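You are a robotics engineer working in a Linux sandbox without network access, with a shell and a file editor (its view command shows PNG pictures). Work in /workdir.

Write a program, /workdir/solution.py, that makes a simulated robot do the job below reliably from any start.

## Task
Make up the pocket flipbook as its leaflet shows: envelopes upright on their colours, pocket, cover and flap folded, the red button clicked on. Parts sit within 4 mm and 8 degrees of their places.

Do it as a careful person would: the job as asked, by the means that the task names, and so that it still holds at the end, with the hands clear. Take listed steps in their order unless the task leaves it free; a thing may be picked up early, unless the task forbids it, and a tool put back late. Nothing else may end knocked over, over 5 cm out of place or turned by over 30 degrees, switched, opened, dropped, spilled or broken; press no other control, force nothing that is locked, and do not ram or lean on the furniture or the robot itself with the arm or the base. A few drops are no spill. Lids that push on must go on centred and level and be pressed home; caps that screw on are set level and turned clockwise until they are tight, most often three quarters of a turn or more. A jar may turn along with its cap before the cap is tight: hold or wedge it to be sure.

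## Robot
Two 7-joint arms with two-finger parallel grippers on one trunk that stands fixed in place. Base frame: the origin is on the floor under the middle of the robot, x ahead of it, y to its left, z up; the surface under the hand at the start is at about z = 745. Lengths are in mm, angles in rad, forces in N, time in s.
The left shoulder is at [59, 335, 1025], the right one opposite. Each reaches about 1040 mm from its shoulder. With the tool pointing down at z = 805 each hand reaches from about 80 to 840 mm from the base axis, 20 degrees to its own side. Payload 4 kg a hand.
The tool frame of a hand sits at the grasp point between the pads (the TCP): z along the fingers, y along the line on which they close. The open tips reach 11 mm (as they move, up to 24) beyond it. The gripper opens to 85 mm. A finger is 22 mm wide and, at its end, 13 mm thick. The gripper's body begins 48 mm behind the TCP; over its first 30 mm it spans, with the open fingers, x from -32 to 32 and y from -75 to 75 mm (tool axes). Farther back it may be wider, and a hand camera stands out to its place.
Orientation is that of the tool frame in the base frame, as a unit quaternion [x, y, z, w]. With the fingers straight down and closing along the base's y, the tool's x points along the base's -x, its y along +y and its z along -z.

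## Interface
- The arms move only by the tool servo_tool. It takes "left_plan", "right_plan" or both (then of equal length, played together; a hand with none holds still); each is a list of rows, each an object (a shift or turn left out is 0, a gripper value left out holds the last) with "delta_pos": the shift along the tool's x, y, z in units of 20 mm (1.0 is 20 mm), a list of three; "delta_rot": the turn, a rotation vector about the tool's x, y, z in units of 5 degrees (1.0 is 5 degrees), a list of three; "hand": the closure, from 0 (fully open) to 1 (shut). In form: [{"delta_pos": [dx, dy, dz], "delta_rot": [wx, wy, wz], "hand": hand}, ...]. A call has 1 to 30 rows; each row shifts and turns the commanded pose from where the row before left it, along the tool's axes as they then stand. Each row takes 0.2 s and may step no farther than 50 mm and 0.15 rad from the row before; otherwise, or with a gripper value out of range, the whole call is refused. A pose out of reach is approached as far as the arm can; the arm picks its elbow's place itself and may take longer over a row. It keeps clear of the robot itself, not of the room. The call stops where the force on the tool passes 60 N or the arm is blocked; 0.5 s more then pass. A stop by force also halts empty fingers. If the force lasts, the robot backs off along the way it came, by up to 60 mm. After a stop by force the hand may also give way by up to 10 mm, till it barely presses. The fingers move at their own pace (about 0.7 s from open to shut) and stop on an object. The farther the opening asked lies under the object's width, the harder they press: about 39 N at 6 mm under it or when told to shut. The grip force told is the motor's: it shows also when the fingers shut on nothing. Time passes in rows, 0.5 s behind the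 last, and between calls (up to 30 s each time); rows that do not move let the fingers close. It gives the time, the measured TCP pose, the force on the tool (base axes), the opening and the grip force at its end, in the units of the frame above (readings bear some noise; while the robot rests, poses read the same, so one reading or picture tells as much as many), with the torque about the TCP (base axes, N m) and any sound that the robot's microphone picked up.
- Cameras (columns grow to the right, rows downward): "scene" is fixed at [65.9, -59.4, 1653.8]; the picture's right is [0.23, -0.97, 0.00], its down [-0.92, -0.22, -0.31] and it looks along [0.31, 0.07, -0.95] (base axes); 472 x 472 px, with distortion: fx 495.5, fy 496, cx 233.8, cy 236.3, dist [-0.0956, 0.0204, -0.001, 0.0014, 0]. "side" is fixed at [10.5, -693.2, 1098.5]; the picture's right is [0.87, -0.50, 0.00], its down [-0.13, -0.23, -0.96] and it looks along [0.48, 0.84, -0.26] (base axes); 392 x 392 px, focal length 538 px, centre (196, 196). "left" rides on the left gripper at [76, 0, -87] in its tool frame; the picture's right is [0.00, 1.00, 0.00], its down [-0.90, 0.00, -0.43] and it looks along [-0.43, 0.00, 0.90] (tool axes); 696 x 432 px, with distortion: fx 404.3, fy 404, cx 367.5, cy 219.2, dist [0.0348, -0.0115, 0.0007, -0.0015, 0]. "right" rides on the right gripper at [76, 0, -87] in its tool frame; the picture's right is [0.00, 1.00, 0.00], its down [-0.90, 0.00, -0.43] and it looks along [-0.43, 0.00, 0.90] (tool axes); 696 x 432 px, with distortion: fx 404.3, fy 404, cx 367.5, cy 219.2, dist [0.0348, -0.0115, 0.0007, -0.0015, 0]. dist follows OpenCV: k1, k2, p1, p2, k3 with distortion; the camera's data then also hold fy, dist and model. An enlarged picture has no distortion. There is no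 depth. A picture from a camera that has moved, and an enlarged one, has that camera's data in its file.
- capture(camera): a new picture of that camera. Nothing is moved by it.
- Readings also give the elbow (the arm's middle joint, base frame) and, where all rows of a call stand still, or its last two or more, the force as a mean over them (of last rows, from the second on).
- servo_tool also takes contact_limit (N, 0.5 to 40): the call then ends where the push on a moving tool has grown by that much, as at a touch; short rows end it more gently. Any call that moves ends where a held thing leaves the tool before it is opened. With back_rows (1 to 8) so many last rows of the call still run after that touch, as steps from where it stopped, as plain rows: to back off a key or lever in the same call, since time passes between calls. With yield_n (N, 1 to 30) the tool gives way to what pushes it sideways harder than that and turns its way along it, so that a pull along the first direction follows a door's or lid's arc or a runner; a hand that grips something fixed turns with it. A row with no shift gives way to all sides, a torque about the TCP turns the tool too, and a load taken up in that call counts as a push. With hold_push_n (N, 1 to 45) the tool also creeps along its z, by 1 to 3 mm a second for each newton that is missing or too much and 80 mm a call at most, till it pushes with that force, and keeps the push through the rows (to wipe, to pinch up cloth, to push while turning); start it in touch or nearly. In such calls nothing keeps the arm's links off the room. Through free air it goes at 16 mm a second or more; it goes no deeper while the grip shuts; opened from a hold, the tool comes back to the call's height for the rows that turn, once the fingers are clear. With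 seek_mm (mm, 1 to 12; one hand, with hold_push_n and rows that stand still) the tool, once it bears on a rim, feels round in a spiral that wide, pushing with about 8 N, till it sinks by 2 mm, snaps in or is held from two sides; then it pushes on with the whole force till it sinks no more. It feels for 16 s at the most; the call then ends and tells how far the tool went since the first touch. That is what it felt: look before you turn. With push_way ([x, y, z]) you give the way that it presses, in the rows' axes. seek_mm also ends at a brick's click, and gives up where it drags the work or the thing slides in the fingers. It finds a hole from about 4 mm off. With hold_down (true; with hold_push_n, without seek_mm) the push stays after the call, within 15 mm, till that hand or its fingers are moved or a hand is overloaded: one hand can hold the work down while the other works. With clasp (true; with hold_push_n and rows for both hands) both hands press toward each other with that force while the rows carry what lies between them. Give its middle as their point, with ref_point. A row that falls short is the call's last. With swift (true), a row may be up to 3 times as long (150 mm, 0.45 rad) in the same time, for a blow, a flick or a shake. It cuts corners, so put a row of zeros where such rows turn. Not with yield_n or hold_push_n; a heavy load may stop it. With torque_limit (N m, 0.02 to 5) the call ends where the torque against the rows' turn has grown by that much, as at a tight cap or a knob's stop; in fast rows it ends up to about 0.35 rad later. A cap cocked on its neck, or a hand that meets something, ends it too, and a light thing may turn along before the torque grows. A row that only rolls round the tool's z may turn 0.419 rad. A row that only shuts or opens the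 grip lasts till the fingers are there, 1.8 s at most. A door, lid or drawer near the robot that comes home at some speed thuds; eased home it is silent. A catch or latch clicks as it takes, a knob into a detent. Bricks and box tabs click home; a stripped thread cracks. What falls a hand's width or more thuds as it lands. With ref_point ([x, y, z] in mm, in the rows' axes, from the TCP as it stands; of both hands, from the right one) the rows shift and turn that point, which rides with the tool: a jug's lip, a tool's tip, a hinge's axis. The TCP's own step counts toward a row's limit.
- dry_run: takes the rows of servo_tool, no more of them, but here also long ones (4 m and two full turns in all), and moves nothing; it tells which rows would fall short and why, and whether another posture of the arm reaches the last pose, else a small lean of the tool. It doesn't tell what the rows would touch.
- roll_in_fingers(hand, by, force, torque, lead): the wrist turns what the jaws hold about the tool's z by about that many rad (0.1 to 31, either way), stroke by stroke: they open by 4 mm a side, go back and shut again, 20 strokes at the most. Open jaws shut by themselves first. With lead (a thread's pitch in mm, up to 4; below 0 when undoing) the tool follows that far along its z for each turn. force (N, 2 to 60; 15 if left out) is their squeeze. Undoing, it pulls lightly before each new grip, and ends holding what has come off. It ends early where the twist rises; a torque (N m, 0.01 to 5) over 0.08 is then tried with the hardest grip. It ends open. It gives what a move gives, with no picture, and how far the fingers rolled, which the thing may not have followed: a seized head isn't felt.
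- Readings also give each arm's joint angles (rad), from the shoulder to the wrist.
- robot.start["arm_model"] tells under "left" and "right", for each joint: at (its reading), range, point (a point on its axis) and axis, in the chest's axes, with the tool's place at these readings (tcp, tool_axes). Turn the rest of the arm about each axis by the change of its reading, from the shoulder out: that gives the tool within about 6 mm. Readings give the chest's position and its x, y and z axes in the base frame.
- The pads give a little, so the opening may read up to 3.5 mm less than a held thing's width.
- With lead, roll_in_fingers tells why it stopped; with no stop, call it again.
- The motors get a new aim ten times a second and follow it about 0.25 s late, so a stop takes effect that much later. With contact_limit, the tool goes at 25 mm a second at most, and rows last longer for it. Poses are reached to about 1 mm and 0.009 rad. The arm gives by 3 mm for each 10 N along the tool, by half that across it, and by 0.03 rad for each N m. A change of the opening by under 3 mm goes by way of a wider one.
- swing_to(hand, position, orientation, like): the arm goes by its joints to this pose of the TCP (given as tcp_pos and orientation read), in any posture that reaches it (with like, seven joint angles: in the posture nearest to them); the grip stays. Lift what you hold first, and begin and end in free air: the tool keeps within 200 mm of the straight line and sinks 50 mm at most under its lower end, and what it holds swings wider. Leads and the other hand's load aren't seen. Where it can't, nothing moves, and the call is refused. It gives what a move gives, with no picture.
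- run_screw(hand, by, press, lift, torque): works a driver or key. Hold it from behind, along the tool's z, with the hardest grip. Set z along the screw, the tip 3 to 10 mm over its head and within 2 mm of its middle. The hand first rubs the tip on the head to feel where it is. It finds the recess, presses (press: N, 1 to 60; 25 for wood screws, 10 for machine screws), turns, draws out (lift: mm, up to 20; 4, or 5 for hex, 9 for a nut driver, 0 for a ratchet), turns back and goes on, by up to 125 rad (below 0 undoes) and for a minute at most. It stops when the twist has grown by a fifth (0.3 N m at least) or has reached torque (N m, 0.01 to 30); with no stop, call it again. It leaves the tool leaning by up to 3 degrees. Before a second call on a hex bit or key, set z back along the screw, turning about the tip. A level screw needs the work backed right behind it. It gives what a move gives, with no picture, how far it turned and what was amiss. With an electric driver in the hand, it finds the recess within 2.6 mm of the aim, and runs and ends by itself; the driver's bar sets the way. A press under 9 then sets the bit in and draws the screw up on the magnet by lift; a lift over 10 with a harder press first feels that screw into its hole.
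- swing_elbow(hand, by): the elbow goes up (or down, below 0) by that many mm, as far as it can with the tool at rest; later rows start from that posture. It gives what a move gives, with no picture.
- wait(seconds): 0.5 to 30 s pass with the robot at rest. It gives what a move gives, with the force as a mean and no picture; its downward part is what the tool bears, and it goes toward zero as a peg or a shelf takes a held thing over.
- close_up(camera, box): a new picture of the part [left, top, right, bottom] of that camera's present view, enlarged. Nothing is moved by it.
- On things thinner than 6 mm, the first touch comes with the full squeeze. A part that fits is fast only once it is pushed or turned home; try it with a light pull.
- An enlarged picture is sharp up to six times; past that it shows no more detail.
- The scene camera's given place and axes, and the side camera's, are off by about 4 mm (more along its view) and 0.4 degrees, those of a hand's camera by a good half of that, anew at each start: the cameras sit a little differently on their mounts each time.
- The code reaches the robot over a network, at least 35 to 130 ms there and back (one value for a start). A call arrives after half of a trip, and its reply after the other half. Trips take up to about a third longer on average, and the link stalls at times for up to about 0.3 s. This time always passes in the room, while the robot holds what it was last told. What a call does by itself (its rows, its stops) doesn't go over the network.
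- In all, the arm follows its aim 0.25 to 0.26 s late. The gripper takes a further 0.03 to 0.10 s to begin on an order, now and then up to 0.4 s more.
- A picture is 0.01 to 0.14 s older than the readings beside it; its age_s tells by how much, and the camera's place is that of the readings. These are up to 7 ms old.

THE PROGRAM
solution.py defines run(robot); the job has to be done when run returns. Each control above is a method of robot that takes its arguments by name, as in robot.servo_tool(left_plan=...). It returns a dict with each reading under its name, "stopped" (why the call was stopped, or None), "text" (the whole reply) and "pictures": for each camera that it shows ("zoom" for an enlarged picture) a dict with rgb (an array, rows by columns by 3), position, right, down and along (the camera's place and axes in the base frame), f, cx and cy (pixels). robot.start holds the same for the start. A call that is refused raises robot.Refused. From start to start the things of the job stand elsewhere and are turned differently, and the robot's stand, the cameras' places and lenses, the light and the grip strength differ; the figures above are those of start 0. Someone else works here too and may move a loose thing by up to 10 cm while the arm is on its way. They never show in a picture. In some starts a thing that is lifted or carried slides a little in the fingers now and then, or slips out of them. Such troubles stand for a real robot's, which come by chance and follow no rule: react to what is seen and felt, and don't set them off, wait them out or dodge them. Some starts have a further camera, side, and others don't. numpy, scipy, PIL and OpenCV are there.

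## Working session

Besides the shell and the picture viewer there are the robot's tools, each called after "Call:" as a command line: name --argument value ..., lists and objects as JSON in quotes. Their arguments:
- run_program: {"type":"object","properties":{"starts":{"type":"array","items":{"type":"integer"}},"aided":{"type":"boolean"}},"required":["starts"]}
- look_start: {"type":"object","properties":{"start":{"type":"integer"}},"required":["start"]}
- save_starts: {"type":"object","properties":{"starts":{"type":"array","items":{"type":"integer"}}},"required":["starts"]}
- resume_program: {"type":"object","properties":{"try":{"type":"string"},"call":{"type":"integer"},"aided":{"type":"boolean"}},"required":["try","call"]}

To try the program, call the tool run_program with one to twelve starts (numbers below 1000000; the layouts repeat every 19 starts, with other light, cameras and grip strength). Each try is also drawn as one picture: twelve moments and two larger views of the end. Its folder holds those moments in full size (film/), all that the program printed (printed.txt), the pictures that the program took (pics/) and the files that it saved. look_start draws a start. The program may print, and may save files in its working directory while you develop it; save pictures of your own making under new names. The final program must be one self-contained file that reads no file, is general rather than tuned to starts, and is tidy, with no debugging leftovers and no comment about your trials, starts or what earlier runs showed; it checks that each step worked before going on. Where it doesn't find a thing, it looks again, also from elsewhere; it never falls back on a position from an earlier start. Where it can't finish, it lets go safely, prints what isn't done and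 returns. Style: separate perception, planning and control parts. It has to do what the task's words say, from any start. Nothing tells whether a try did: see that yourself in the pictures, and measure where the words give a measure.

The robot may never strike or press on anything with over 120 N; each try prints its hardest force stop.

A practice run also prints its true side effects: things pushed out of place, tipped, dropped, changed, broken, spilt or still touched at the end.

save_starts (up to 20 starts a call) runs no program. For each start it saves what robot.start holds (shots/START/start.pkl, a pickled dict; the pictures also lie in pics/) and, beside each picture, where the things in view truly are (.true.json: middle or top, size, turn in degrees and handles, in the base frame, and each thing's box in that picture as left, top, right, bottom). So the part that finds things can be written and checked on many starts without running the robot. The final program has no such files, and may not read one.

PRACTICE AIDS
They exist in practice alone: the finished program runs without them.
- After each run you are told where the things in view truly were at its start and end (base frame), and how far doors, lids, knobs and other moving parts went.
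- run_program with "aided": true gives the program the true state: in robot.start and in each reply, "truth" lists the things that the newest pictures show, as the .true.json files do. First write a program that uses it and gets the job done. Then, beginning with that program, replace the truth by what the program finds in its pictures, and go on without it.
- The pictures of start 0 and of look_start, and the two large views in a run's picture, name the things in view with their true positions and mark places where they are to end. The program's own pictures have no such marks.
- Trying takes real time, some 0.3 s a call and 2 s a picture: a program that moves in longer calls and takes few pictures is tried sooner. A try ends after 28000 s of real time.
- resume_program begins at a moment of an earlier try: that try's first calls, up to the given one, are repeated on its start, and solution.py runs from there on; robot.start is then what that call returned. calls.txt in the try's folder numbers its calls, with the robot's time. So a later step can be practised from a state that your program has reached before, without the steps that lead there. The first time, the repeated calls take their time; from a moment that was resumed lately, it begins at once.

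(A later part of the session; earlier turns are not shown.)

View /tmp/m316a.png

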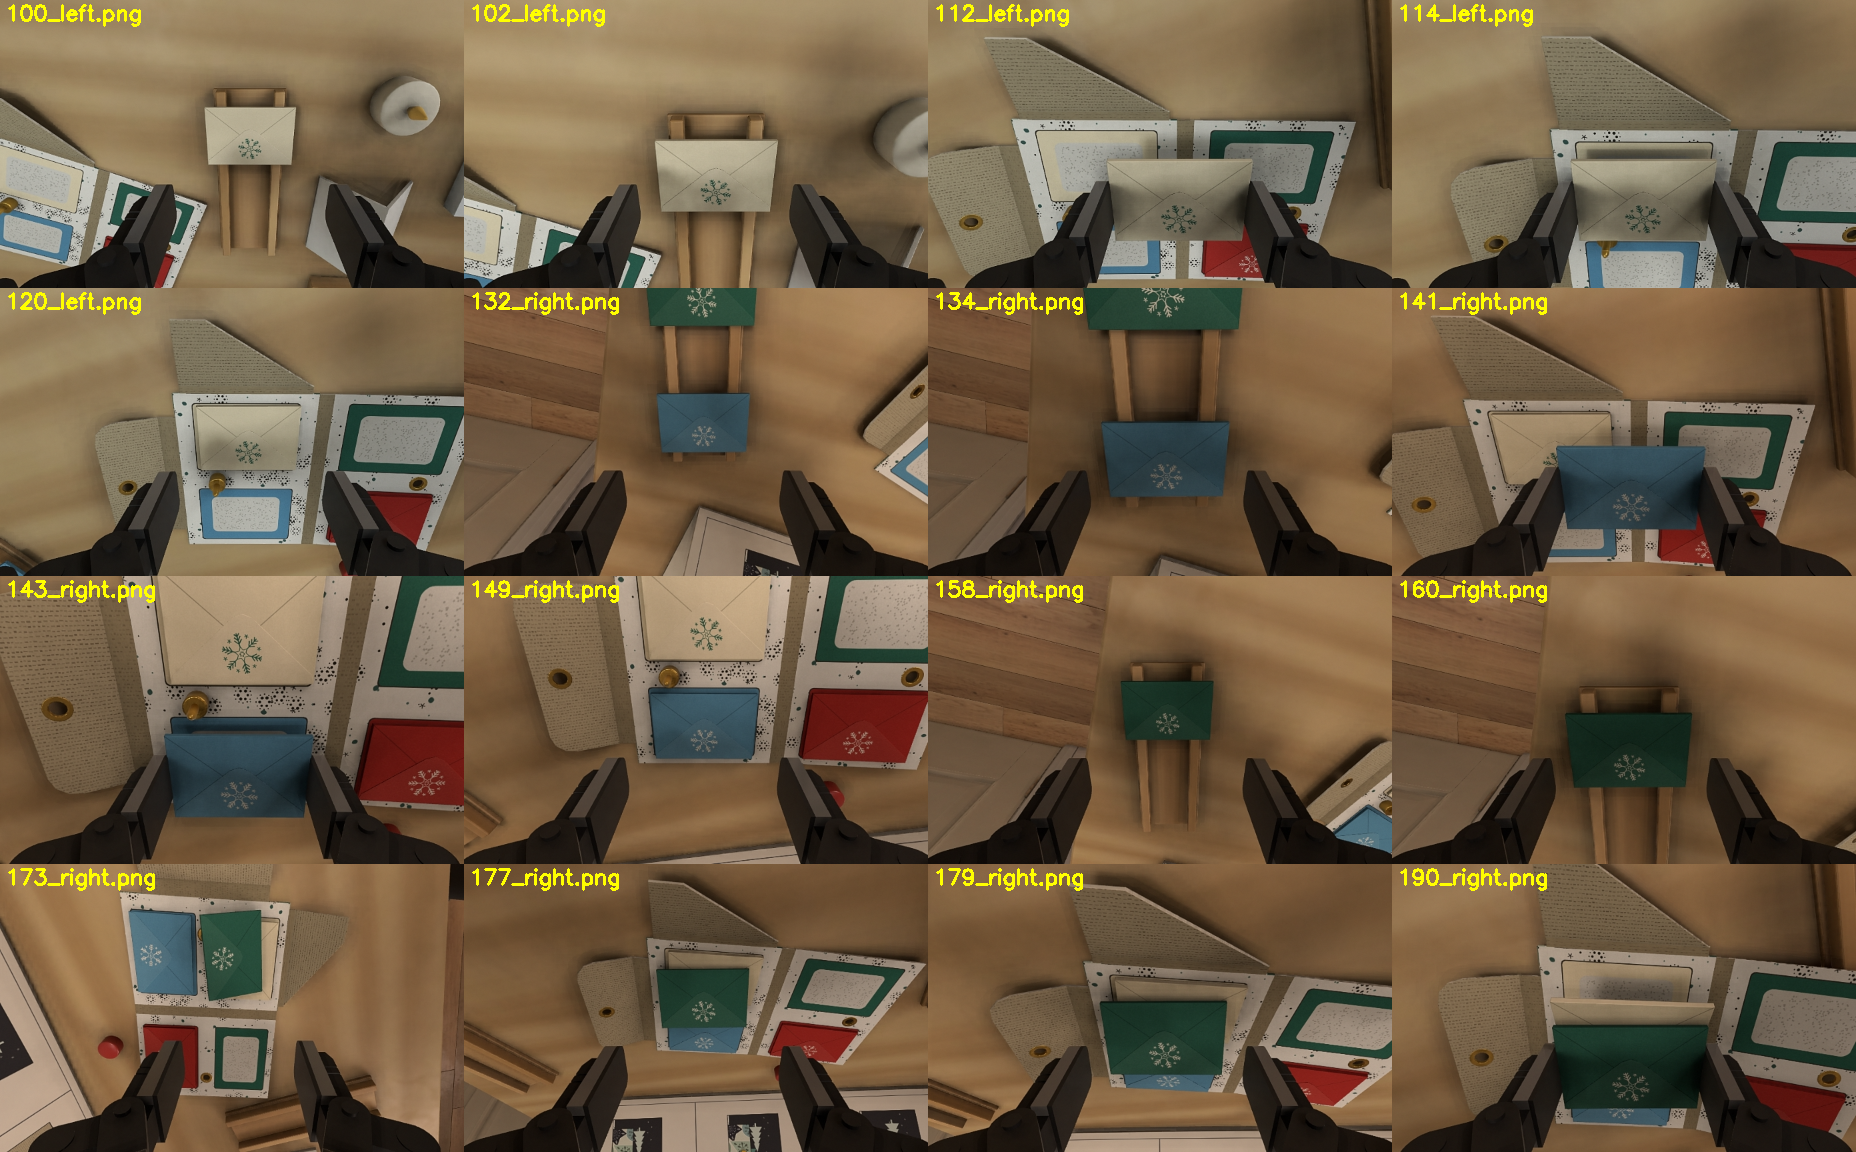

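View /tmp/m316b.png

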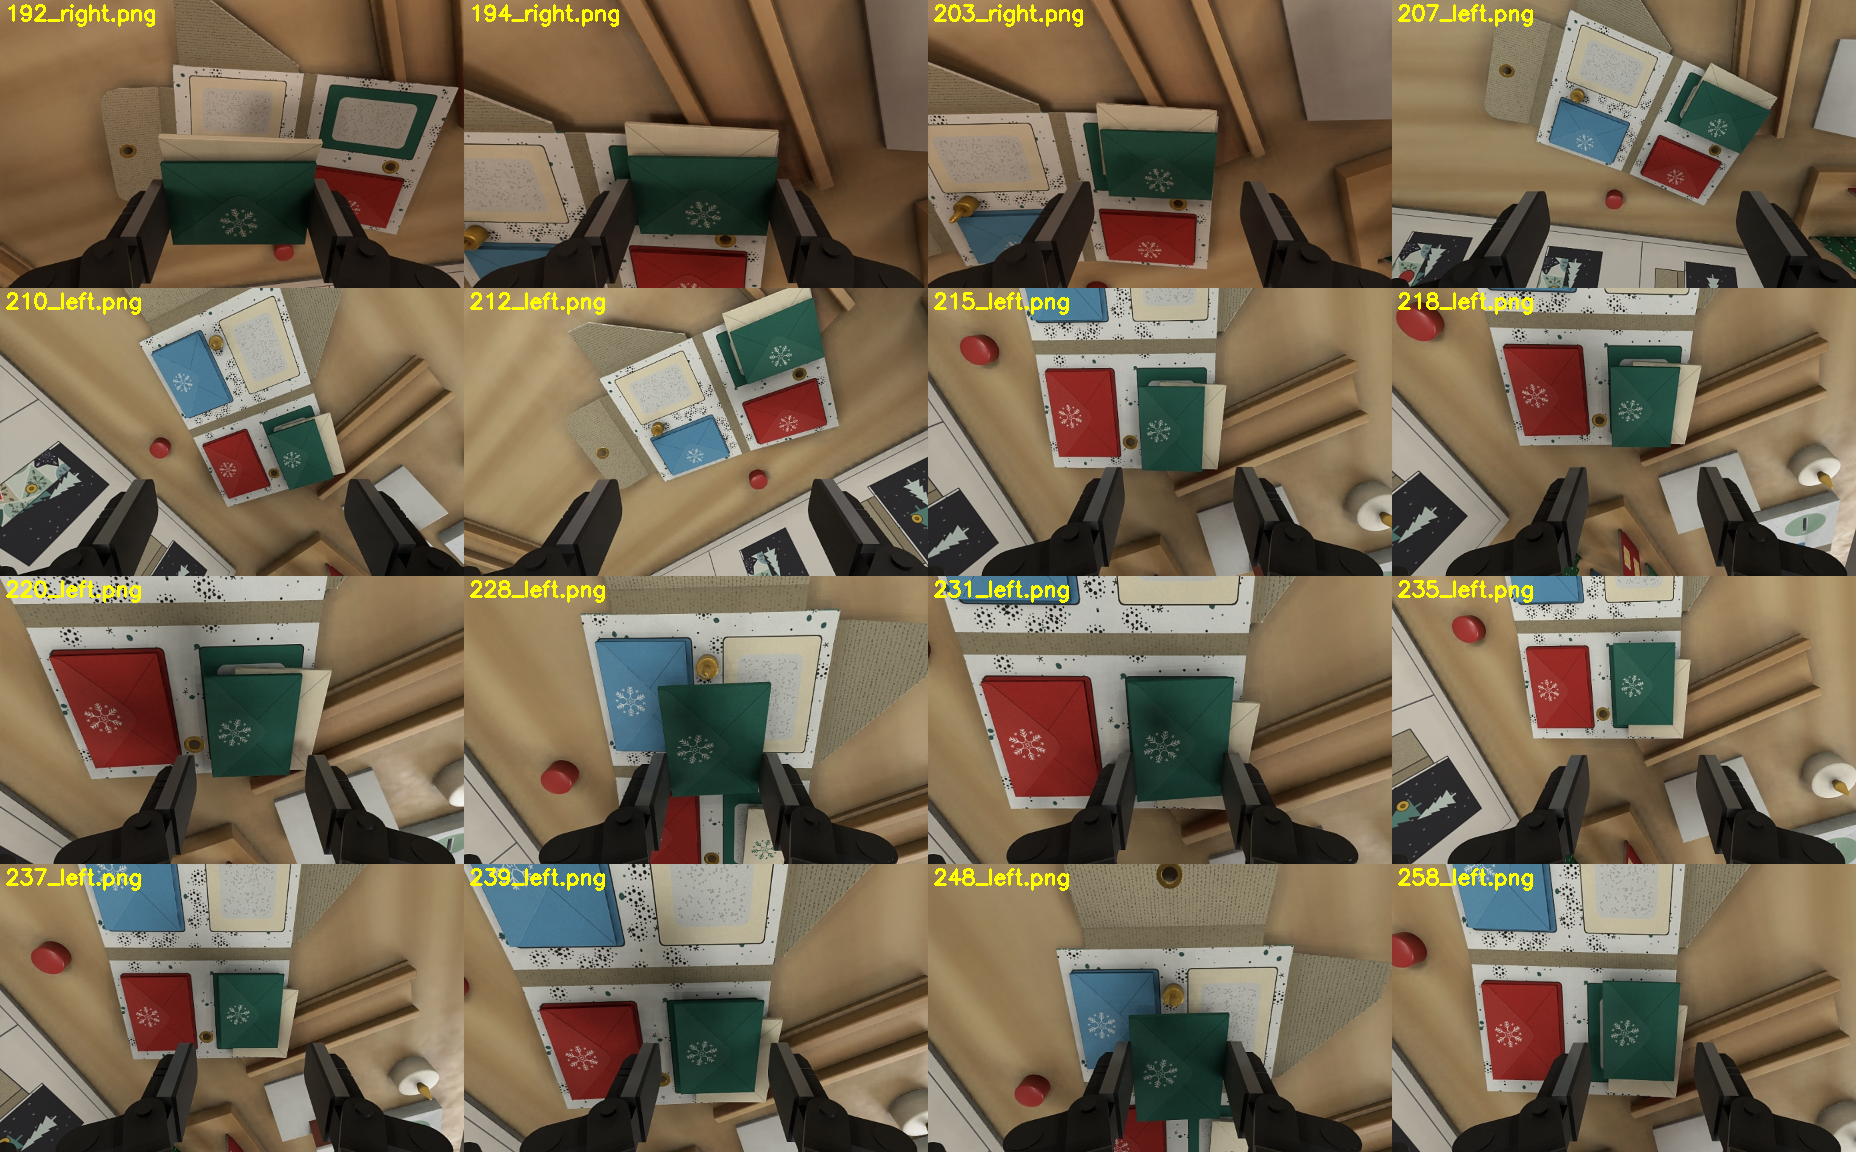

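```bash
cd /workdir && grep -n "def \|^class \|^[A-Z_]* *=" src/d_plan.py | head -90; sed -n '/def envelope_grip/,/def book_place/p' src/d_plan.py; sed -n '/def finger_room/,/^def /p' src/*.py; sed -n '/def drag/,/    def /p' src/d_plan.py
```

```text
3:def fork(point, axes, width, fold):
8:def behind(fold, axes, strip_angle, angle, reach, side):
15:def pinching(strip_angle, angle):
20:def over_button(point, azimuth, lean):
25:def over_envelope(roll=0, pitch=0, aside=0):
31:def finger_room(pose, span, play, ground):
39:def looking_at(point, azimuth, height=135.0):
44:def parked(model):
48:def calibration_poses(outward, turned):
55:def flap_axes(azimuth):
63:BOOK_HOLD = pressing([-4, 35, 4], tool(0, 25, 180))
65:POCKET_CREASE = fork(np.array([28, -106.5, 0]), tool(90, 8, 270), 24, POCKET)
66:POCKET_START = pressing([POCKET_SIDE, -119.5, 2.5], tool(75, 12, 0))
72:POCKET_HOLD = pressing([28, -31, 5], POCKET_AXES)
73:POCKET_TIP_HOLD = pressing([50, -40, 4], POCKET_AXES)
74:POCKET_LEAVE = [pressing(point, POCKET_AXES) for point in ([56, -42, 6], [66, -42, 16], [72, -35, 18], [72, 20, 18])]
75:FLAP_HOLD = pressing([72, 20, 1], POCKET_AXES)
77:COVER_CREASE = fork(np.array([-141, COVER_SIDE, 0]), tool(0, 8, 180), 64, COVER)
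81:COVER_FORK = COVER_RETURN[-1]
83:SPINE_BEND = [pinching(*state) for state in ((6, 104), (30, 100), (55, 100), (80, 100), (52, 98))]
84:PINCHED_ROOT = COVER_RAISE[-1][1].T @ (COVER.point(10, 86, 0, COVER_SIDE, 0) - COVER_RAISE[-1][0])
85:SPINE_PEAK = COVER.point(95, 0, 0, COVER_SIDE, 0)
92:COVER_HOLD = pressing([-14, SWEEP_SIDE, 10], SWEEP_AXES)
95:GUSSET_TRAVEL = 4.75
96:PAD_SHEAR = 0.2  # How much farther the gusset has come, in mm, for each newton with which the finger draws it up.
97:COVER_PRESS = 9.0  # Much more, or a corner of the finger instead of its level edge, unhooks the envelope underneath.
99:PIN_LOOKS = [tips_at([u, v, 80], tool(roll, 20, 0)) for u, v, roll in ((65, -12, 75), (60, -35, 50), (80, -12, 75))]
102:FLAP_AZIMUTHS = (-90, -105, -120)
105:BUTTON_WIDTH = 2 * BUTTON_RADIUS
106:ENVELOPE_GRIPS = [*product((0, 180), (0, 7, -7, -14), [0]), *product((90, 270), [0], [0]),
108:BUTTON_CATCH = 1.7
111:def likeliest_offset(misses):
113:    def catches(offsets):
121:def flap_sweep(azimuth):
125:def flap_landing(azimuth):
131:def button_press(azimuth):
136:def stations(azimuth):
143:def thinned(points, gap):
148:def working_space(azimuth):
155:def pin_blocks(book):
159:def open_book_blocks(book):
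165:def closed_book_blocks(book):
169:def button_blocks(button):
173:def envelope_blocks(envelopes):
178:def block_gap(points, blocks):
184:def footprint(blocks):
188:def shortfall(gap, wanted):
192:class Room:
195:    def __init__(self):
198:    def furnish(self, book, envelopes, button):
209:    def gap(self, points, more=()):
218:    def on_rest(self, thing):
221:    def overhang(self, points):
226:class Planner:
229:    def __init__(self, models, room):
233:    def book_cost(self, book, azimuth):
240:    def book_place(self, book):
242:        def cost(move):
262:    def worth_sliding(self, book, goal, azimuth):
265:    def slide_grip(self, book, goal):
267:        def cost(choice):
275:    def balks(self, pose):
280:    def envelope_grip(self, envelope, target, ground, clinging):
285:        def rooms(grip, span):
288:        def cost(choice):
306:    def drag(self, envelope, ground):
308:        def beyond(shift, points):
311:        def hand_room(shift):
314:        def free(shift):
317:        def cost(shift):
329:    def look(self, point, hands, side, other=None):
331:        def cost(choice):
339:        def view_pose(azimuth, lean):
345:    def button_grip(self, hands, places, lean, blocks, other=None, then=None):
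347:        def cost(hand, azimuth):
362:    def button_place(self, button, book, goal, azimuth, carrying=lambda place: 0):
373:        def crowding(place, margin):
378:        def reach(place):
389:    def swivels(self, hand, joints, poses, other):
402:    def routes(self, hand, joints, width, poses, other):
406:        def clearances(postures):
    def envelope_grip(self, envelope, target, ground, clinging):
        """The hand, its pose in the envelope's frame, and its span, that suit both the envelope and its place.

        An envelope that may cling to a patch is rather taken across its depth, as it can then be peeled off.
        """
        def rooms(grip, span):
            return (finger_room(envelope.pose(grip), span, play, ground) for play in (GRIP_PLAY, 0))

        def cost(choice):
            hand, (roll, pitch, aside) = choice
            model, (grip, span) = self.models[hand], over_envelope(roll, pitch, aside)
            pick, place = envelope.pose(grip), target.pose(grip)
            opened, closed = rooms(grip, span)
            room = min(*opened, *closed)
            return (model.strain([raised(pick, 75), pick, place]) - 0.004 * model.outward * pick[0][1]
                    + 2 * (roll != 0) + 0.3 * abs(pitch) + 0.1 * abs(aside) + 6 * self.balks(pick)
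                    + 2 * shortfall(room, 2) + 10 * shortfall(room, -0.5) + 8 * shortfall(min(closed - opened), -0.5)
                    + 5 * shortfall(finger_room(place, span, 0, ground).min(), -9.5)
                    + 8 * (clinging and span == ENVELOPE[0])
                    + shortfall(self.room.gap(skin(pick, span + GRIP_PLAY)[::5] + 15 * UP), 3))

        ground = np.vstack([ground, Frame(*envelope.origin[:2], 0).at(sheet(120, 120, 0))])
        hand, style = min(product(self.models, ENVELOPE_GRIPS), key=cost)
        grip, span = over_envelope(*style)
        return hand, backed(grip, np.clip(GRIP_DEPTH - np.min([*rooms(grip, span)]), 0, GRIP_DEPTH)), span

    def drag(self, envelope, ground):
        """The shift along the table that frees a fallen envelope best from what is under and round it; or None."""
        def beyond(shift, points):
            return np.abs(Frame(*(envelope.origin + shift)[:2], envelope.yaw).local(points)[:, :2]) - HALF_ENVELOPE

        def hand_room(shift):
            return min(60, self.room.gap(np.array([envelope.origin + shift + 80 * UP]), self.room.kit))

        def free(shift):
            return beyond(shift, beside).max(1).min(initial=1) > 0 and hand_room(shift) > hand_room(stay) - 1

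        def cost(shift):
            gaps = beyond(shift, ground)
            lanes = [gaps[gaps[:, 1 - k] + HALF_ENVELOPE[1 - k] < 14, k].min(initial=19) for k in (0, 1)]
            return (2 * shortfall(gaps.max(1).min(), 4) + shortfall(max(lanes), 19) + 0.1 * np.linalg.norm(shift)
                    + 0.5 * self.room.overhang(envelope.origin + shift))

        stay = np.zeros(3)
        beside = ground[(beyond(stay, ground).max(1) > 3) & (envelope.local(ground)[:, 2] > -1)]
        ways = [takewhile(free, np.arange(5, 65, 5)[:, None] * heading(azimuth)) for azimuth in range(0, 360, 15)]
        best = min((shift for way in ways for shift in way), key=cost, default=stay)
        return best if cost(best) < cost(stay) - 4 else None

    def look(self, point, hands, side, other=None):
        """A hand and a pose from which it sees a point well, rather with the camera toward an azimuth than not."""
        def cost(choice):
            hand, azimuth, lean = choice
            pose = view_pose(azimuth, lean)
            crowd = shortfall(other.query(skin(pose, 60)[::5])[0].min(), 25) if other else 0
            model = self.models[hand]
            return (model.strain([pose]) + 0.02 * abs(wrap(azimuth - side)) + 0.2 * lean + 2 * crowd
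                    + 2 * shortfall(self.room.gap(skin(pose, 60)[::5]), 20) - 0.004 * model.outward * point[1])

        def view_pose(azimuth, lean):
            return backed(tips_at([*point[:2], TABLE], tool(azimuth + 90, lean, azimuth)), 125)

        hand, azimuth, lean = min(product(hands, range(45, 316, 45), (0, 20)), key=cost)
        return hand, view_pose(azimuth, lean)

    def button_grip(self, hands, places, lean, blocks, other=None, then=None):
        """(cost, hand, azimuth) of the best grip on the button at each of `places`, clear of the blocks beside it."""
        def cost(hand, azimuth):
            poses = [over_button(place.origin, azimuth, lean) for place in places]
            points = np.vstack([skin(pose, BUTTON_WIDTH + GRIP_PLAY) for pose in poses])
            total = self.models[hand].strain(poses + [then] if then else poses)
            total -= 0.003 * self.models[hand].outward * places[0].origin[1] * (len(hands) - 1)
            total += 2 * shortfall(self.room.gap(points, blocks + self.room.kit), 5)
            total += 6 * self.balks(poses[0])
            if other:
                total += 2 * shortfall(other.query(points[::3], distance_upper_bound=30)[0].min(), 20)
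            return total + 0.3 * angle_between(poses[0][1], then[1] if then else tool(270))

        if places[0].height:
            blocks = [block for block in blocks if block_gap(places[0].origin[None], [block]) > 1]
        return min((cost(hand, azimuth), hand, azimuth) for hand in hands for azimuth in range(0, 360, 15))

    def button_place(self, button, book, goal, azimuth, carrying=lambda place: 0):
        """Where the button is out of the folding's way and then in the left hand's reach; None if it is so now.

        carrying(place) is the cost of getting it there.
        """
        right = self.models["right"]
        sweep = [goal.pose(pose) for pose in flap_sweep(azimuth)]
        posture = right.posture(*sweep[-1], right.best_swivel(sweep)[0])
        holder = cKDTree(skin(sweep[-1], 0) if posture is None else right.body(posture, 0))
        hands, press = goal.at(working_space(azimuth)), goal.pose(button_press(azimuth))

        def crowding(place, margin):
            point = place.at([[0, 0, 5]])
            return 2 * (shortfall(block_gap(hands, button_blocks(place)), 8)
                        + shortfall(self.room.gap(point, open_book_blocks(book) + open_book_blocks(goal)), margin))

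        def reach(place):
            return self.button_grip(["left"], [place], BUTTON_LEAN, closed_book_blocks(goal), holder, press)[0]

        best, best_cost = None, crowding(button, 13) + reach(button) - 3 + shortfall(60, goal.local(button.origin)[0])
        spots = [goal.moved(u, v) for u in range(-190, -9, 15) for v in (85, 100, 115, -85, -100, -115)]
        for place in sorted(spots, key=lambda spot: np.linalg.norm(spot.origin - goal.at([-80, 90, 0]))):
            cost = crowding(place, 22) + 2 * self.room.overhang(place.origin)
            if best_cost > 1 and cost < best_cost and (cost := cost + carrying(place) + reach(place)) < best_cost:
                best, best_cost = Frame(*place.origin[:2], 0), cost
        return best

    def swivels(self, hand, joints, poses, other):
        """The few swivels of the elbow that suit a run of poses best, coming from these joint angles."""
        model, costs = self.models[hand], {}
        for swivel in range(-20, 81, 10):
            ease = model.ease_along(poses, swivel)
            if ease > -0.2:
                postures = [model.posture(*pose, swivel) for pose in poses]
                forearm = np.vstack([model.forearm(posture) for posture in postures])
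                gap = min(self.room.gap(forearm, self.room.kit), other.query(forearm, distance_upper_bound=40)[0].min())
                costs[swivel] = (60 * shortfall(ease, 0.4) + shortfall(gap, 30) + 0.04 * abs(swivel - 30)
                                 + 2 * np.abs(postures[0] - joints).max())
        return sorted(costs, key=costs.get)[:3]

    def routes(self, hand, joints, width, poses, other):
        """Ways through the air to the first of the poses, as lists of (pose, posture), the safest first."""
        model = self.models[hand]

        def clearances(postures):
            points = np.vstack([model.body(posture, width)[::4] for posture in postures])
            return np.array([self.room.gap(points), block_gap(points, self.room.kit),
                             points[:, 2].min() - TABLE - PIN[2],
                             other.query(points, distance_upper_bound=30)[0].min()])

        off, tight = model.refined(joints, backed(model.forward(joints)[:2], 80)), []
        for swivel in self.swivels(hand, joints, poses, other):
            goal, over = (model.reaching(raised(poses[0], height), swivel) for height in (0, 90))
            park = model.reaching(parked(model), swivel)
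            aside = [np.r_[park[:4], wrist[4:]] for wrist in (joints, goal)]
            ends = clearances([joints, goal])
            for via in ([], [over], [off], [off, over], [off, *aside, over], [*aside, over], aside):
                if all(model.ease(posture) > -0.2 for posture in via):
                    way = [(model.forward(posture)[:2], posture) for posture in via] + [(poses[0], goal)]
                    gaps = clearances(np.vstack([np.linspace(a, b, int(np.abs(b - a).max() / 0.15) + 3)
                                                 for a, b in zip([joints, *via], [*via, goal])]))
                    lack = np.max(np.minimum(ends - 2, 15) - gaps)
                    if lack <= 0:
                        yield way
                    elif np.all(gaps > np.minimum(ends - 6, 0)):
                        tight.append((lack, way))
        yield from (way for _, way in sorted(tight, key=lambda item: item[0]))
def finger_room(pose, span, play, ground):
    """How far each finger could go under an envelope's underside, standing this wide of it, till it met the ground."""
    x, y, z = ((ground - pose[0]) @ pose[1]).T
    beyond = np.array([-y, y]) - (span + play) / 2
    room = z - tip_reach(span) + GRIP_DEPTH + (beyond > PAD + 1)
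    return np.where((np.abs(x) < 12.5) & (beyond > 1) & (beyond < 14), room, 4).min(1).clip(max=4)


def looking_at(point, azimuth, height=135.0):
    def drag(self, envelope, ground):
        """The shift along the table that frees a fallen envelope best from what is under and round it; or None."""
        def beyond(shift, points):
```

```bash
cd /workdir && cat exp_drop2.py; cat src/x_dev.py; cat build.py; sed -n '/def measure_fallen/,/^def /p' src/b_w_fit.py; sed -n '/def find_snowflake/,/^def /p' src/b_w_fit.py; sed -n 1,110p src/a_geom.py
```

```text
# own drop test: each envelope is let go once, just after its first lift or a little way toward the book
DROPS = set()
_shift = Arm.shift
def shift_drop(self, by, **k):
    r = _shift(self, by, **k)
    if caller(2).startswith('take') and k.get('step') == 8 and self.width > 40:
        name = [c for c in COLOURS if c in J.finder.lifted][-1]
        if name not in DROPS:
            rng = np.random.default_rng(int(abs(J.book.origin[0]) * 1000) + len(DROPS)); DROPS.add(name); far = 0
            if name in ('cream', 'green'):
                far = rng.uniform(8, 90); _shift(self, far * unit((J.book.at([-45, 0, 0]) - self.pos) * [1, 1, 0]), step=25)
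            self.grip(self.width + 5); print('   DROP', name, round(far))
            if far: J.finder.things[name] = Frame(*self.pos[:2], J.finder.things[name].yaw, 30)
    return r
Arm.shift = shift_drop
BLIND = []
_see_book = Finder.see_book
def see_book_blind(self, view):
    if caller(2).startswith('lay_envelope') and len(self.lifted - {'button'}) == 1 + 2 * (int(J.room.leaflet.origin[0]) % 2) and len(BLIND) < 2:
        BLIND.append(1); print('   BLIND'); return False
    return _see_book(self, view)
Finder.see_book = see_book_blind

# ---- experiment helpers
import pickle
from PIL import Image
np.set_printoptions(precision=1,suppress=True,linewidth=170)
Z=UP
MODEL=%MODEL%
def cs(a): return np.cos(np.radians(a)),np.sin(np.radians(a))
def proj(pic,P):
    d=np.atleast_2d(P)-pic['position']
    x=d@pic['right']/(d@pic['along']);y=d@pic['down']/(d@pic['along'])
    if 'dist' in pic:
        k1,k2,p1,p2,k3=pic['dist'];r2=x*x+y*y;k=1+k1*r2+k2*r2**2+k3*r2**3
        x,y=x*k+2*p1*x*y+p2*(r2+2*x*x),y*k+p1*(r2+2*y*y)+2*p2*x*y
    return np.c_[pic['cx']+pic['f']*x,pic['cy']+pic.get('fy',pic['f'])*y]
def save(pic,name):
    Image.fromarray(pic['rgb']).save(name+'.png')
    pickle.dump({k:v for k,v in pic.items() if k!='rgb'},open(name+'.pkl','wb'))
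class Dev:
    def __init__(s,robot,B):
        s.r=robot; s.B=B; s.rd=dict(robot.start)
        if 'arm_model' not in robot.start: robot.start['arm_model']=MODEL
        s.L=Arm(robot,'left',s.rd); s.R=Arm(robot,'right',s.rd); s.cams={}
    def cam(s,c):
        if c not in s.cams or c in('left','right'): s.cams[c]=s.r.capture(camera=c)['pictures'][c]
        return s.cams[c]
    def zoom(s,name,c,r=70,cam='side'):
        pic=s.cam(cam); H,W=pic['rgb'].shape[:2]
        u,v=proj(pic,c)[0]; r=r*pic['f']/np.linalg.norm(c-pic['position'])
        o=s.r.close_up(camera=cam,box=[int(b) for b in np.clip([u-r,v-r,u+r,v+r],0,[W,H,W,H])])
        if name: save(o['pictures']['zoom'],name)
        return o
    def info(s,tag,pic=None,c=(-20,-10,25),r=110,cams=('side','scene')):
        T=[]
        for cam in cams: T+=s.zoom(pic and pic+'_'+cam,s.B.at(*c),r,cam).get('truth',[])
        d={t['name'].split()[-1]:t['now'] for t in T if 'now' in t}
        bk=[(s.B.local(t['centre'])[:2],t['yaw'],t['tilt']) for t in T if t['name']=='scored flipbook']
        print(tag,' '.join(f'{k[0]}{d[k]:.0f}' for k in ('gusset','pocket','spine','cover','wing','flap') if k in d),*(bk[0] if bk else ()),'FL',np.round(s.L.force@s.B.rot),'FR',np.round(s.R.force@s.B.rot),flush=True)
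        return T
    def extra(s,tag=''):
        t=[e for e in s.rd['text'].split('chest axes')[1].split('\n')[1:] if 'changed by as much' not in e]
        if t or s.rd['stopped']: print('  >>',tag,s.rd['stopped'],t)
    def swing(s,a,poses,width=None):
        best=max(range(-20,81,10),key=lambda sw:min(a.model.ease(a.model.posture(p,R,sw)) for p,R in poses)-abs(sw-30)*0.002)
        p,R=poses[0]; q=a.model.posture(p,R,best)
        print('swing',a.name,best,round(min(a.model.ease(a.model.posture(p,R,best)) for p,R in poses),2),np.round(q,2).tolist())
        if a.pos[2]<860: a.go([*a.pos[:2],880],step=30)
        if width is not None: a.grip(width)
        a.swing(p,R,q)
    def park(s,a): s.swing(a,[(np.array([400,330*a.model.outward,950]),turn(Z,-60*-a.model.outward)@DOWN)])
    def hold(s,a,u,v,z,R,w=0,f=4):
        off=lowpt(R,w); B=s.B
        s.swing(a,[(B.at(u,v,z+100)-off,R),(B.at(u,v,z)-off,R)],w)
        a.go(B.at(u,v,z+8)-off,R,step=20)
        a.go(B.at(u,v,z-6)-off,R,step=2,contact_limit=2); print('hold',B.local(a.pos+off))
        push(a,f,stay=True)
def fork(R,w,toward):
    return R@np.array([0,np.sign(R[:,1]@toward)*w/2,tip_reach(w)])
def lowpt(R,w):
    c=[R@np.array([x,sg*y,tip_reach(w)]) for x in(-8,8) for y in (w/2,w/2+6.35) for sg in(1,-1)]
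    z=min(q[2] for q in c); return np.mean([q for q in c if q[2]<z+0.3],0)
def push(a,f,by=(0,0,0),n=4,stay=False,**kw):
    rows=[{'delta_pos':(a.aim_rot.T@np.array(by,float)/n/20).tolist()} for _ in range(n)]
    if stay: kw['hold_down']=True
    a.play(rows,hold_push_n=f,push_way=(a.aim_rot.T@-Z).tolist(),**kw); a.sync(); a.aim=a.aim-0.27*f*Z

class Pan:
    def __init__(s,B,az,H,S,Lp,side): s.B=B; s.az=az; s.out=B.rot@heading(az); s.H=H; s.S=S; s.L=Lp; s.side=B.rot@np.array(side,float)
    def on(s,g,T,r,n=-0.5):
        c1,s1=cs(g); c,sn=cs(T)
        return s.B.origin+s.side+s.out*(s.H+s.S*c1+r*c-n*sn)+Z*(0.5+s.S*s1+r*sn+n*c)
    def edge(s,T,lap,g=0):
        return s.on(g,T,s.L)-lap*(s.out*cs(65)[0]+Z*cs(65)[1])
def shut_at(a,P,Q,w0,out):
    rows=[]
    for w in np.linspace(w0,0,int(w0/7)+1)[1:]:
        way=[(P-fork(Q,w,out) if w else P-Q[:,2]*24,Q)]; r=a.rows(way,40,1); r[0]['hand']=closure(w); rows+=r; a.aim=way[0][0]
    a.play(rows+[{}])
def both(d,wl,wr):
    rl=sum([d.L.rows([w],1e3,10) if not setattr(d.L,'nx',w) and False else one(d.L,w) for w in wl],[]); rr=sum([one(d.R,w) for w in wr],[])
    d.rd.update(d.r.servo_tool(left_plan=rl,right_plan=rr))
def one(a,w):
    r=a.rows([w],1e3,10); a.aim,a.aim_rot=w; return r
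"""build.py final | dev [first=K from=RUN last=K watch=a,b exp=file]"""
import sys,glob,base64,pickle,re
src=''.join(open(f).read() for f in sorted(glob.glob('/workdir/src/[a-f]_*.py')))
src=re.sub(r'\n{4,}','\n\n\n',src)
o=dict(a.split('=') for a in sys.argv[2:])
if sys.argv[1]=='dev':
    first=int(o.get('first',0)); st=''
    if 'from' in o:
        fs=[f for r in o['from'].split(',') for f in sorted(glob.glob(f"/workdir/runs/{r}*/state{first}.pkl"))]; S=[pickle.load(open(f,'rb')) for f in fs]
        st=base64.b64encode(pickle.dumps(S)).decode(); print('resume',[(f.split('/')[3],s['n']) for f,s in zip(fs,S)])
    src+=f"\nFIRST={first};LAST={int(o.get('last',99))};WATCH={o.get('watch','').split(',')!r};STATE={st!r}\n"+open('/workdir/wrap.py').read()
    if 'exp' in o: src+=open(o['exp']).read()
compile(src,'solution.py','exec'); open('/workdir/solution.py','w').write(src)
def measure_fallen(view, colour, near, grounds):
    """The underside of an envelope that may lie aslant on other things, from its snowflake and outline; or None.

    The grounds are what it may lie on: with the book's panels raised, and with them sagging.
    """
    def lying(yaw, normal, offset):
        sight = snowflake - view.position
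        top = snowflake + sight * (offset + ENVELOPE_THICK - normal @ snowflake) / (normal @ sight)
        x, y, z = top - Frame(0, 0, yaw, 0, normal).rot @ SNOWFLAKE
        return Frame(x, y, yaw, z - TABLE, normal)

    def settled(yaw, height, shift, under):
        return lying(yaw, *resting_plane(lying(yaw, UP, TABLE + height).moved(*shift), under))

    slants = [UP] + [turn(heading(azimuth), 20) @ UP for azimuth in range(0, 360, 60)]
    snowflake = find_snowflake(view, colour, np.r_[near[:2], TABLE + 7], 90, slants)
    if snowflake is None:
        return None
    ground, sagging = (points[np.linalg.norm(points - snowflake, axis=1) < 60] for points in grounds)
    doubts = [(3, shift, ground) for shift in ((0, 0), (3, 0), (-3, 0), (0, 3), (0, -3))]
    doubts += [(REST_TOP, (0, 0), ground), (3, (0, 0), sagging)]
    contrast = partial(outline_contrast, view)
    yaw = max((settled(yaw, *doubt) for yaw in range(0, 360, 4) for doubt in doubts), key=contrast).yaw
    envelope = max((settled(yaw + turned, *doubt) for turned in range(-3, 4) for doubt in doubts), key=contrast)
    return envelope if contrast(envelope) > 0.12 else None


def measure_button(view, guess, held=False):
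def find_snowflake(view, colour, middle, reach, normals=(UP,)):
    """The middle of the six-armed snowflake on an envelope of this colour, level with a point and near it; or None.

    The envelope is taken to face along one of the normals.
    """
    def mean(image, weights):
        return cv2.filter2D(image.astype(np.float32), -1, weights / np.count_nonzero(weights))

    def likeness(level, normal):
        on_envelope = cells - sight * (cells @ normal / (sight @ normal))[..., None]
        x, y, _ = np.moveaxis(on_envelope @ Frame(0, 0, 0, 0, normal).rot, -1, 0)
        arms, around, disc = (ring(*radii)(x, y) for radii in ((3.5, 8), (9.3, 12), (0, 12)))
        waves = (wave(6 * np.arctan2(y, x)) for wave in (np.cos, np.sin))
        sixfold = np.hypot(*(mean(level, arms * (wave - wave[arms].mean())) for wave in waves))
        spread = np.sqrt(np.abs(mean(level ** 2, disc) - mean(level, disc) ** 2) + 0.02 ** 2)
        return sixfold / spread * (mean(paper * over.seen, around) > 0.4)

    over, sight = Overhead(view, middle, middle[2] - TABLE, reach + 13, 0.5), middle - view.position
    cells = np.stack(np.meshgrid(*[np.arange(-24, 25) * over.cell] * 2, [0], indexing="ij"), -1)[:, :, 0]
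    levels = [cv2.GaussianBlur(tone, (0, 0), 0.7) for tone in (over.red, over.light)]
    paper = 1 - sum(map(over.tint, ("red", "blue", "green"))) if colour == "cream" else over.tint(colour)
    scores = np.max([likeness(*case) for case in product(levels, normals)], 0) * (over.distance(middle) <= reach)
    peak = np.unravel_index(scores.argmax(), scores.shape)
    return over.points[peak] if scores[peak] > 0.3 else None


def find_pin(view, near, reach):
"""Makes up the pocket flipbook: envelopes, pocket, cover, flap and button.

The parts of this file: geometry and dimensions, perception, planning, control, and the job's steps.
Lengths are in mm, angles in degrees (joints in rad), forces in N.
"""
from contextlib import suppress
from functools import lru_cache, partial
from itertools import product, takewhile

import cv2
import numpy as np
from scipy.optimize import least_squares
from scipy.spatial import ConvexHull, cKDTree
from scipy.spatial.transform import Rotation

# ======================================================================== geometry and dimensions

U, V, UP = np.eye(3)
TABLE = 745.0

FULL_OPEN = 85.5
PAD = 6.35

ENVELOPE = (62.0, 44.0)
HALF_ENVELOPE = np.divide(ENVELOPE, 2)
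ENVELOPE_THICK = 3.0
SNOWFLAKE = np.array([0.0, 9.0, ENVELOPE_THICK])
REST_TOP = 13.0
CARD_TOP, SHUT_COVER, SHUT_FLAP = 1.2, 10.3, 12.5
PIN = np.array([19.0, 0.0, 18.7])
PIN_BALL = 0.8
BUTTON_RADIUS, BUTTON_HEIGHT, BUTTON_SEAT = 8.6, 12.0, 12.6
BUTTON_PROFILE = [(0, 0), (0, 9.3), (0.8, 10.6), (2.5, 11.5), (5, 12)]
LEAFLET_WIDTH, LEAFLET_HEIGHT, LEAFLET_LEAN, LEAFLET_DOUBT = 420.0, 265.0, 32.0, 3.0


class Failed(Exception):
    """A step could not be done."""


def turn(axis, degrees):
    axis = np.asarray(axis, float)
    return Rotation.from_rotvec(axis / np.linalg.norm(axis) * np.radians(degrees)).as_matrix()


def angle_between(axes, other):
    return Rotation.from_matrix(axes.T @ other).magnitude()


def heading(degrees):
    a = np.radians(degrees)
    return np.array([np.cos(a), np.sin(a), 0.0])


def wrap(degrees):
    return (degrees + 180.0) % 360.0 - 180.0


def unit(vectors):
    return vectors / np.linalg.norm(vectors, axis=-1, keepdims=True)


def cross(a, b):
    """np.cross for two single vectors, and much quicker."""
    return np.array([a[1] * b[2] - a[2] * b[1], a[2] * b[0] - a[0] * b[2], a[0] * b[1] - a[1] * b[0]])


class Frame:
    """A frame on the table, level unless a normal is given: u to the thing's right, v toward its top, z up."""

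    def __init__(self, x, y, yaw, height=0.0, normal=UP):
        self.origin = np.array([x, y, TABLE + height], float)
        self.yaw, self.height, self.normal = float(wrap(yaw)), height, normal
        self.u = unit(cross(heading(yaw + 90), normal))
        self.v = cross(normal, self.u)
        self.rot = np.column_stack([self.u, self.v, normal])

    def at(self, points):
        return self.origin + np.asarray(points, float) @ self.rot.T

    def local(self, points):
        return (np.asarray(points, float) - self.origin) @ self.rot

    def pose(self, pose):
        """A tool pose (position, axes) given in this frame, in the base frame."""
        return self.at(pose[0]), self.rot @ pose[1]

    def local_pose(self, pose):
        return self.local(pose[0]), self.rot.T @ pose[1]

    def moved(self, u, v, yaw=0.0, height=None):
        return Frame(*self.at([u, v, 0])[:2], self.yaw + yaw, self.height if height is None else height)

    def offset(self, other):
        """How far another frame lies from this one, and by how much it is turned."""
        return np.linalg.norm((other.origin - self.origin)[:2]), abs(wrap(other.yaw - self.yaw))

    def near(self, other, distance, degrees, height=np.inf):
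        return np.all(np.less((*self.offset(other), abs(other.height - self.height)), (distance, degrees, height)))


class Fold:
    """A panel that hangs on the book's back by a narrow strip, with a score on either side of the strip."""

    def __init__(self, azimuth, hinge, strip, length):
        self.azimuth, self.hinge, self.strip, self.length = azimuth, hinge, strip, length
        self.out = heading(azimuth)

    def along(self, angle):
        """The direction from the hinge to the edge of a panel that is lifted by this angle."""
```

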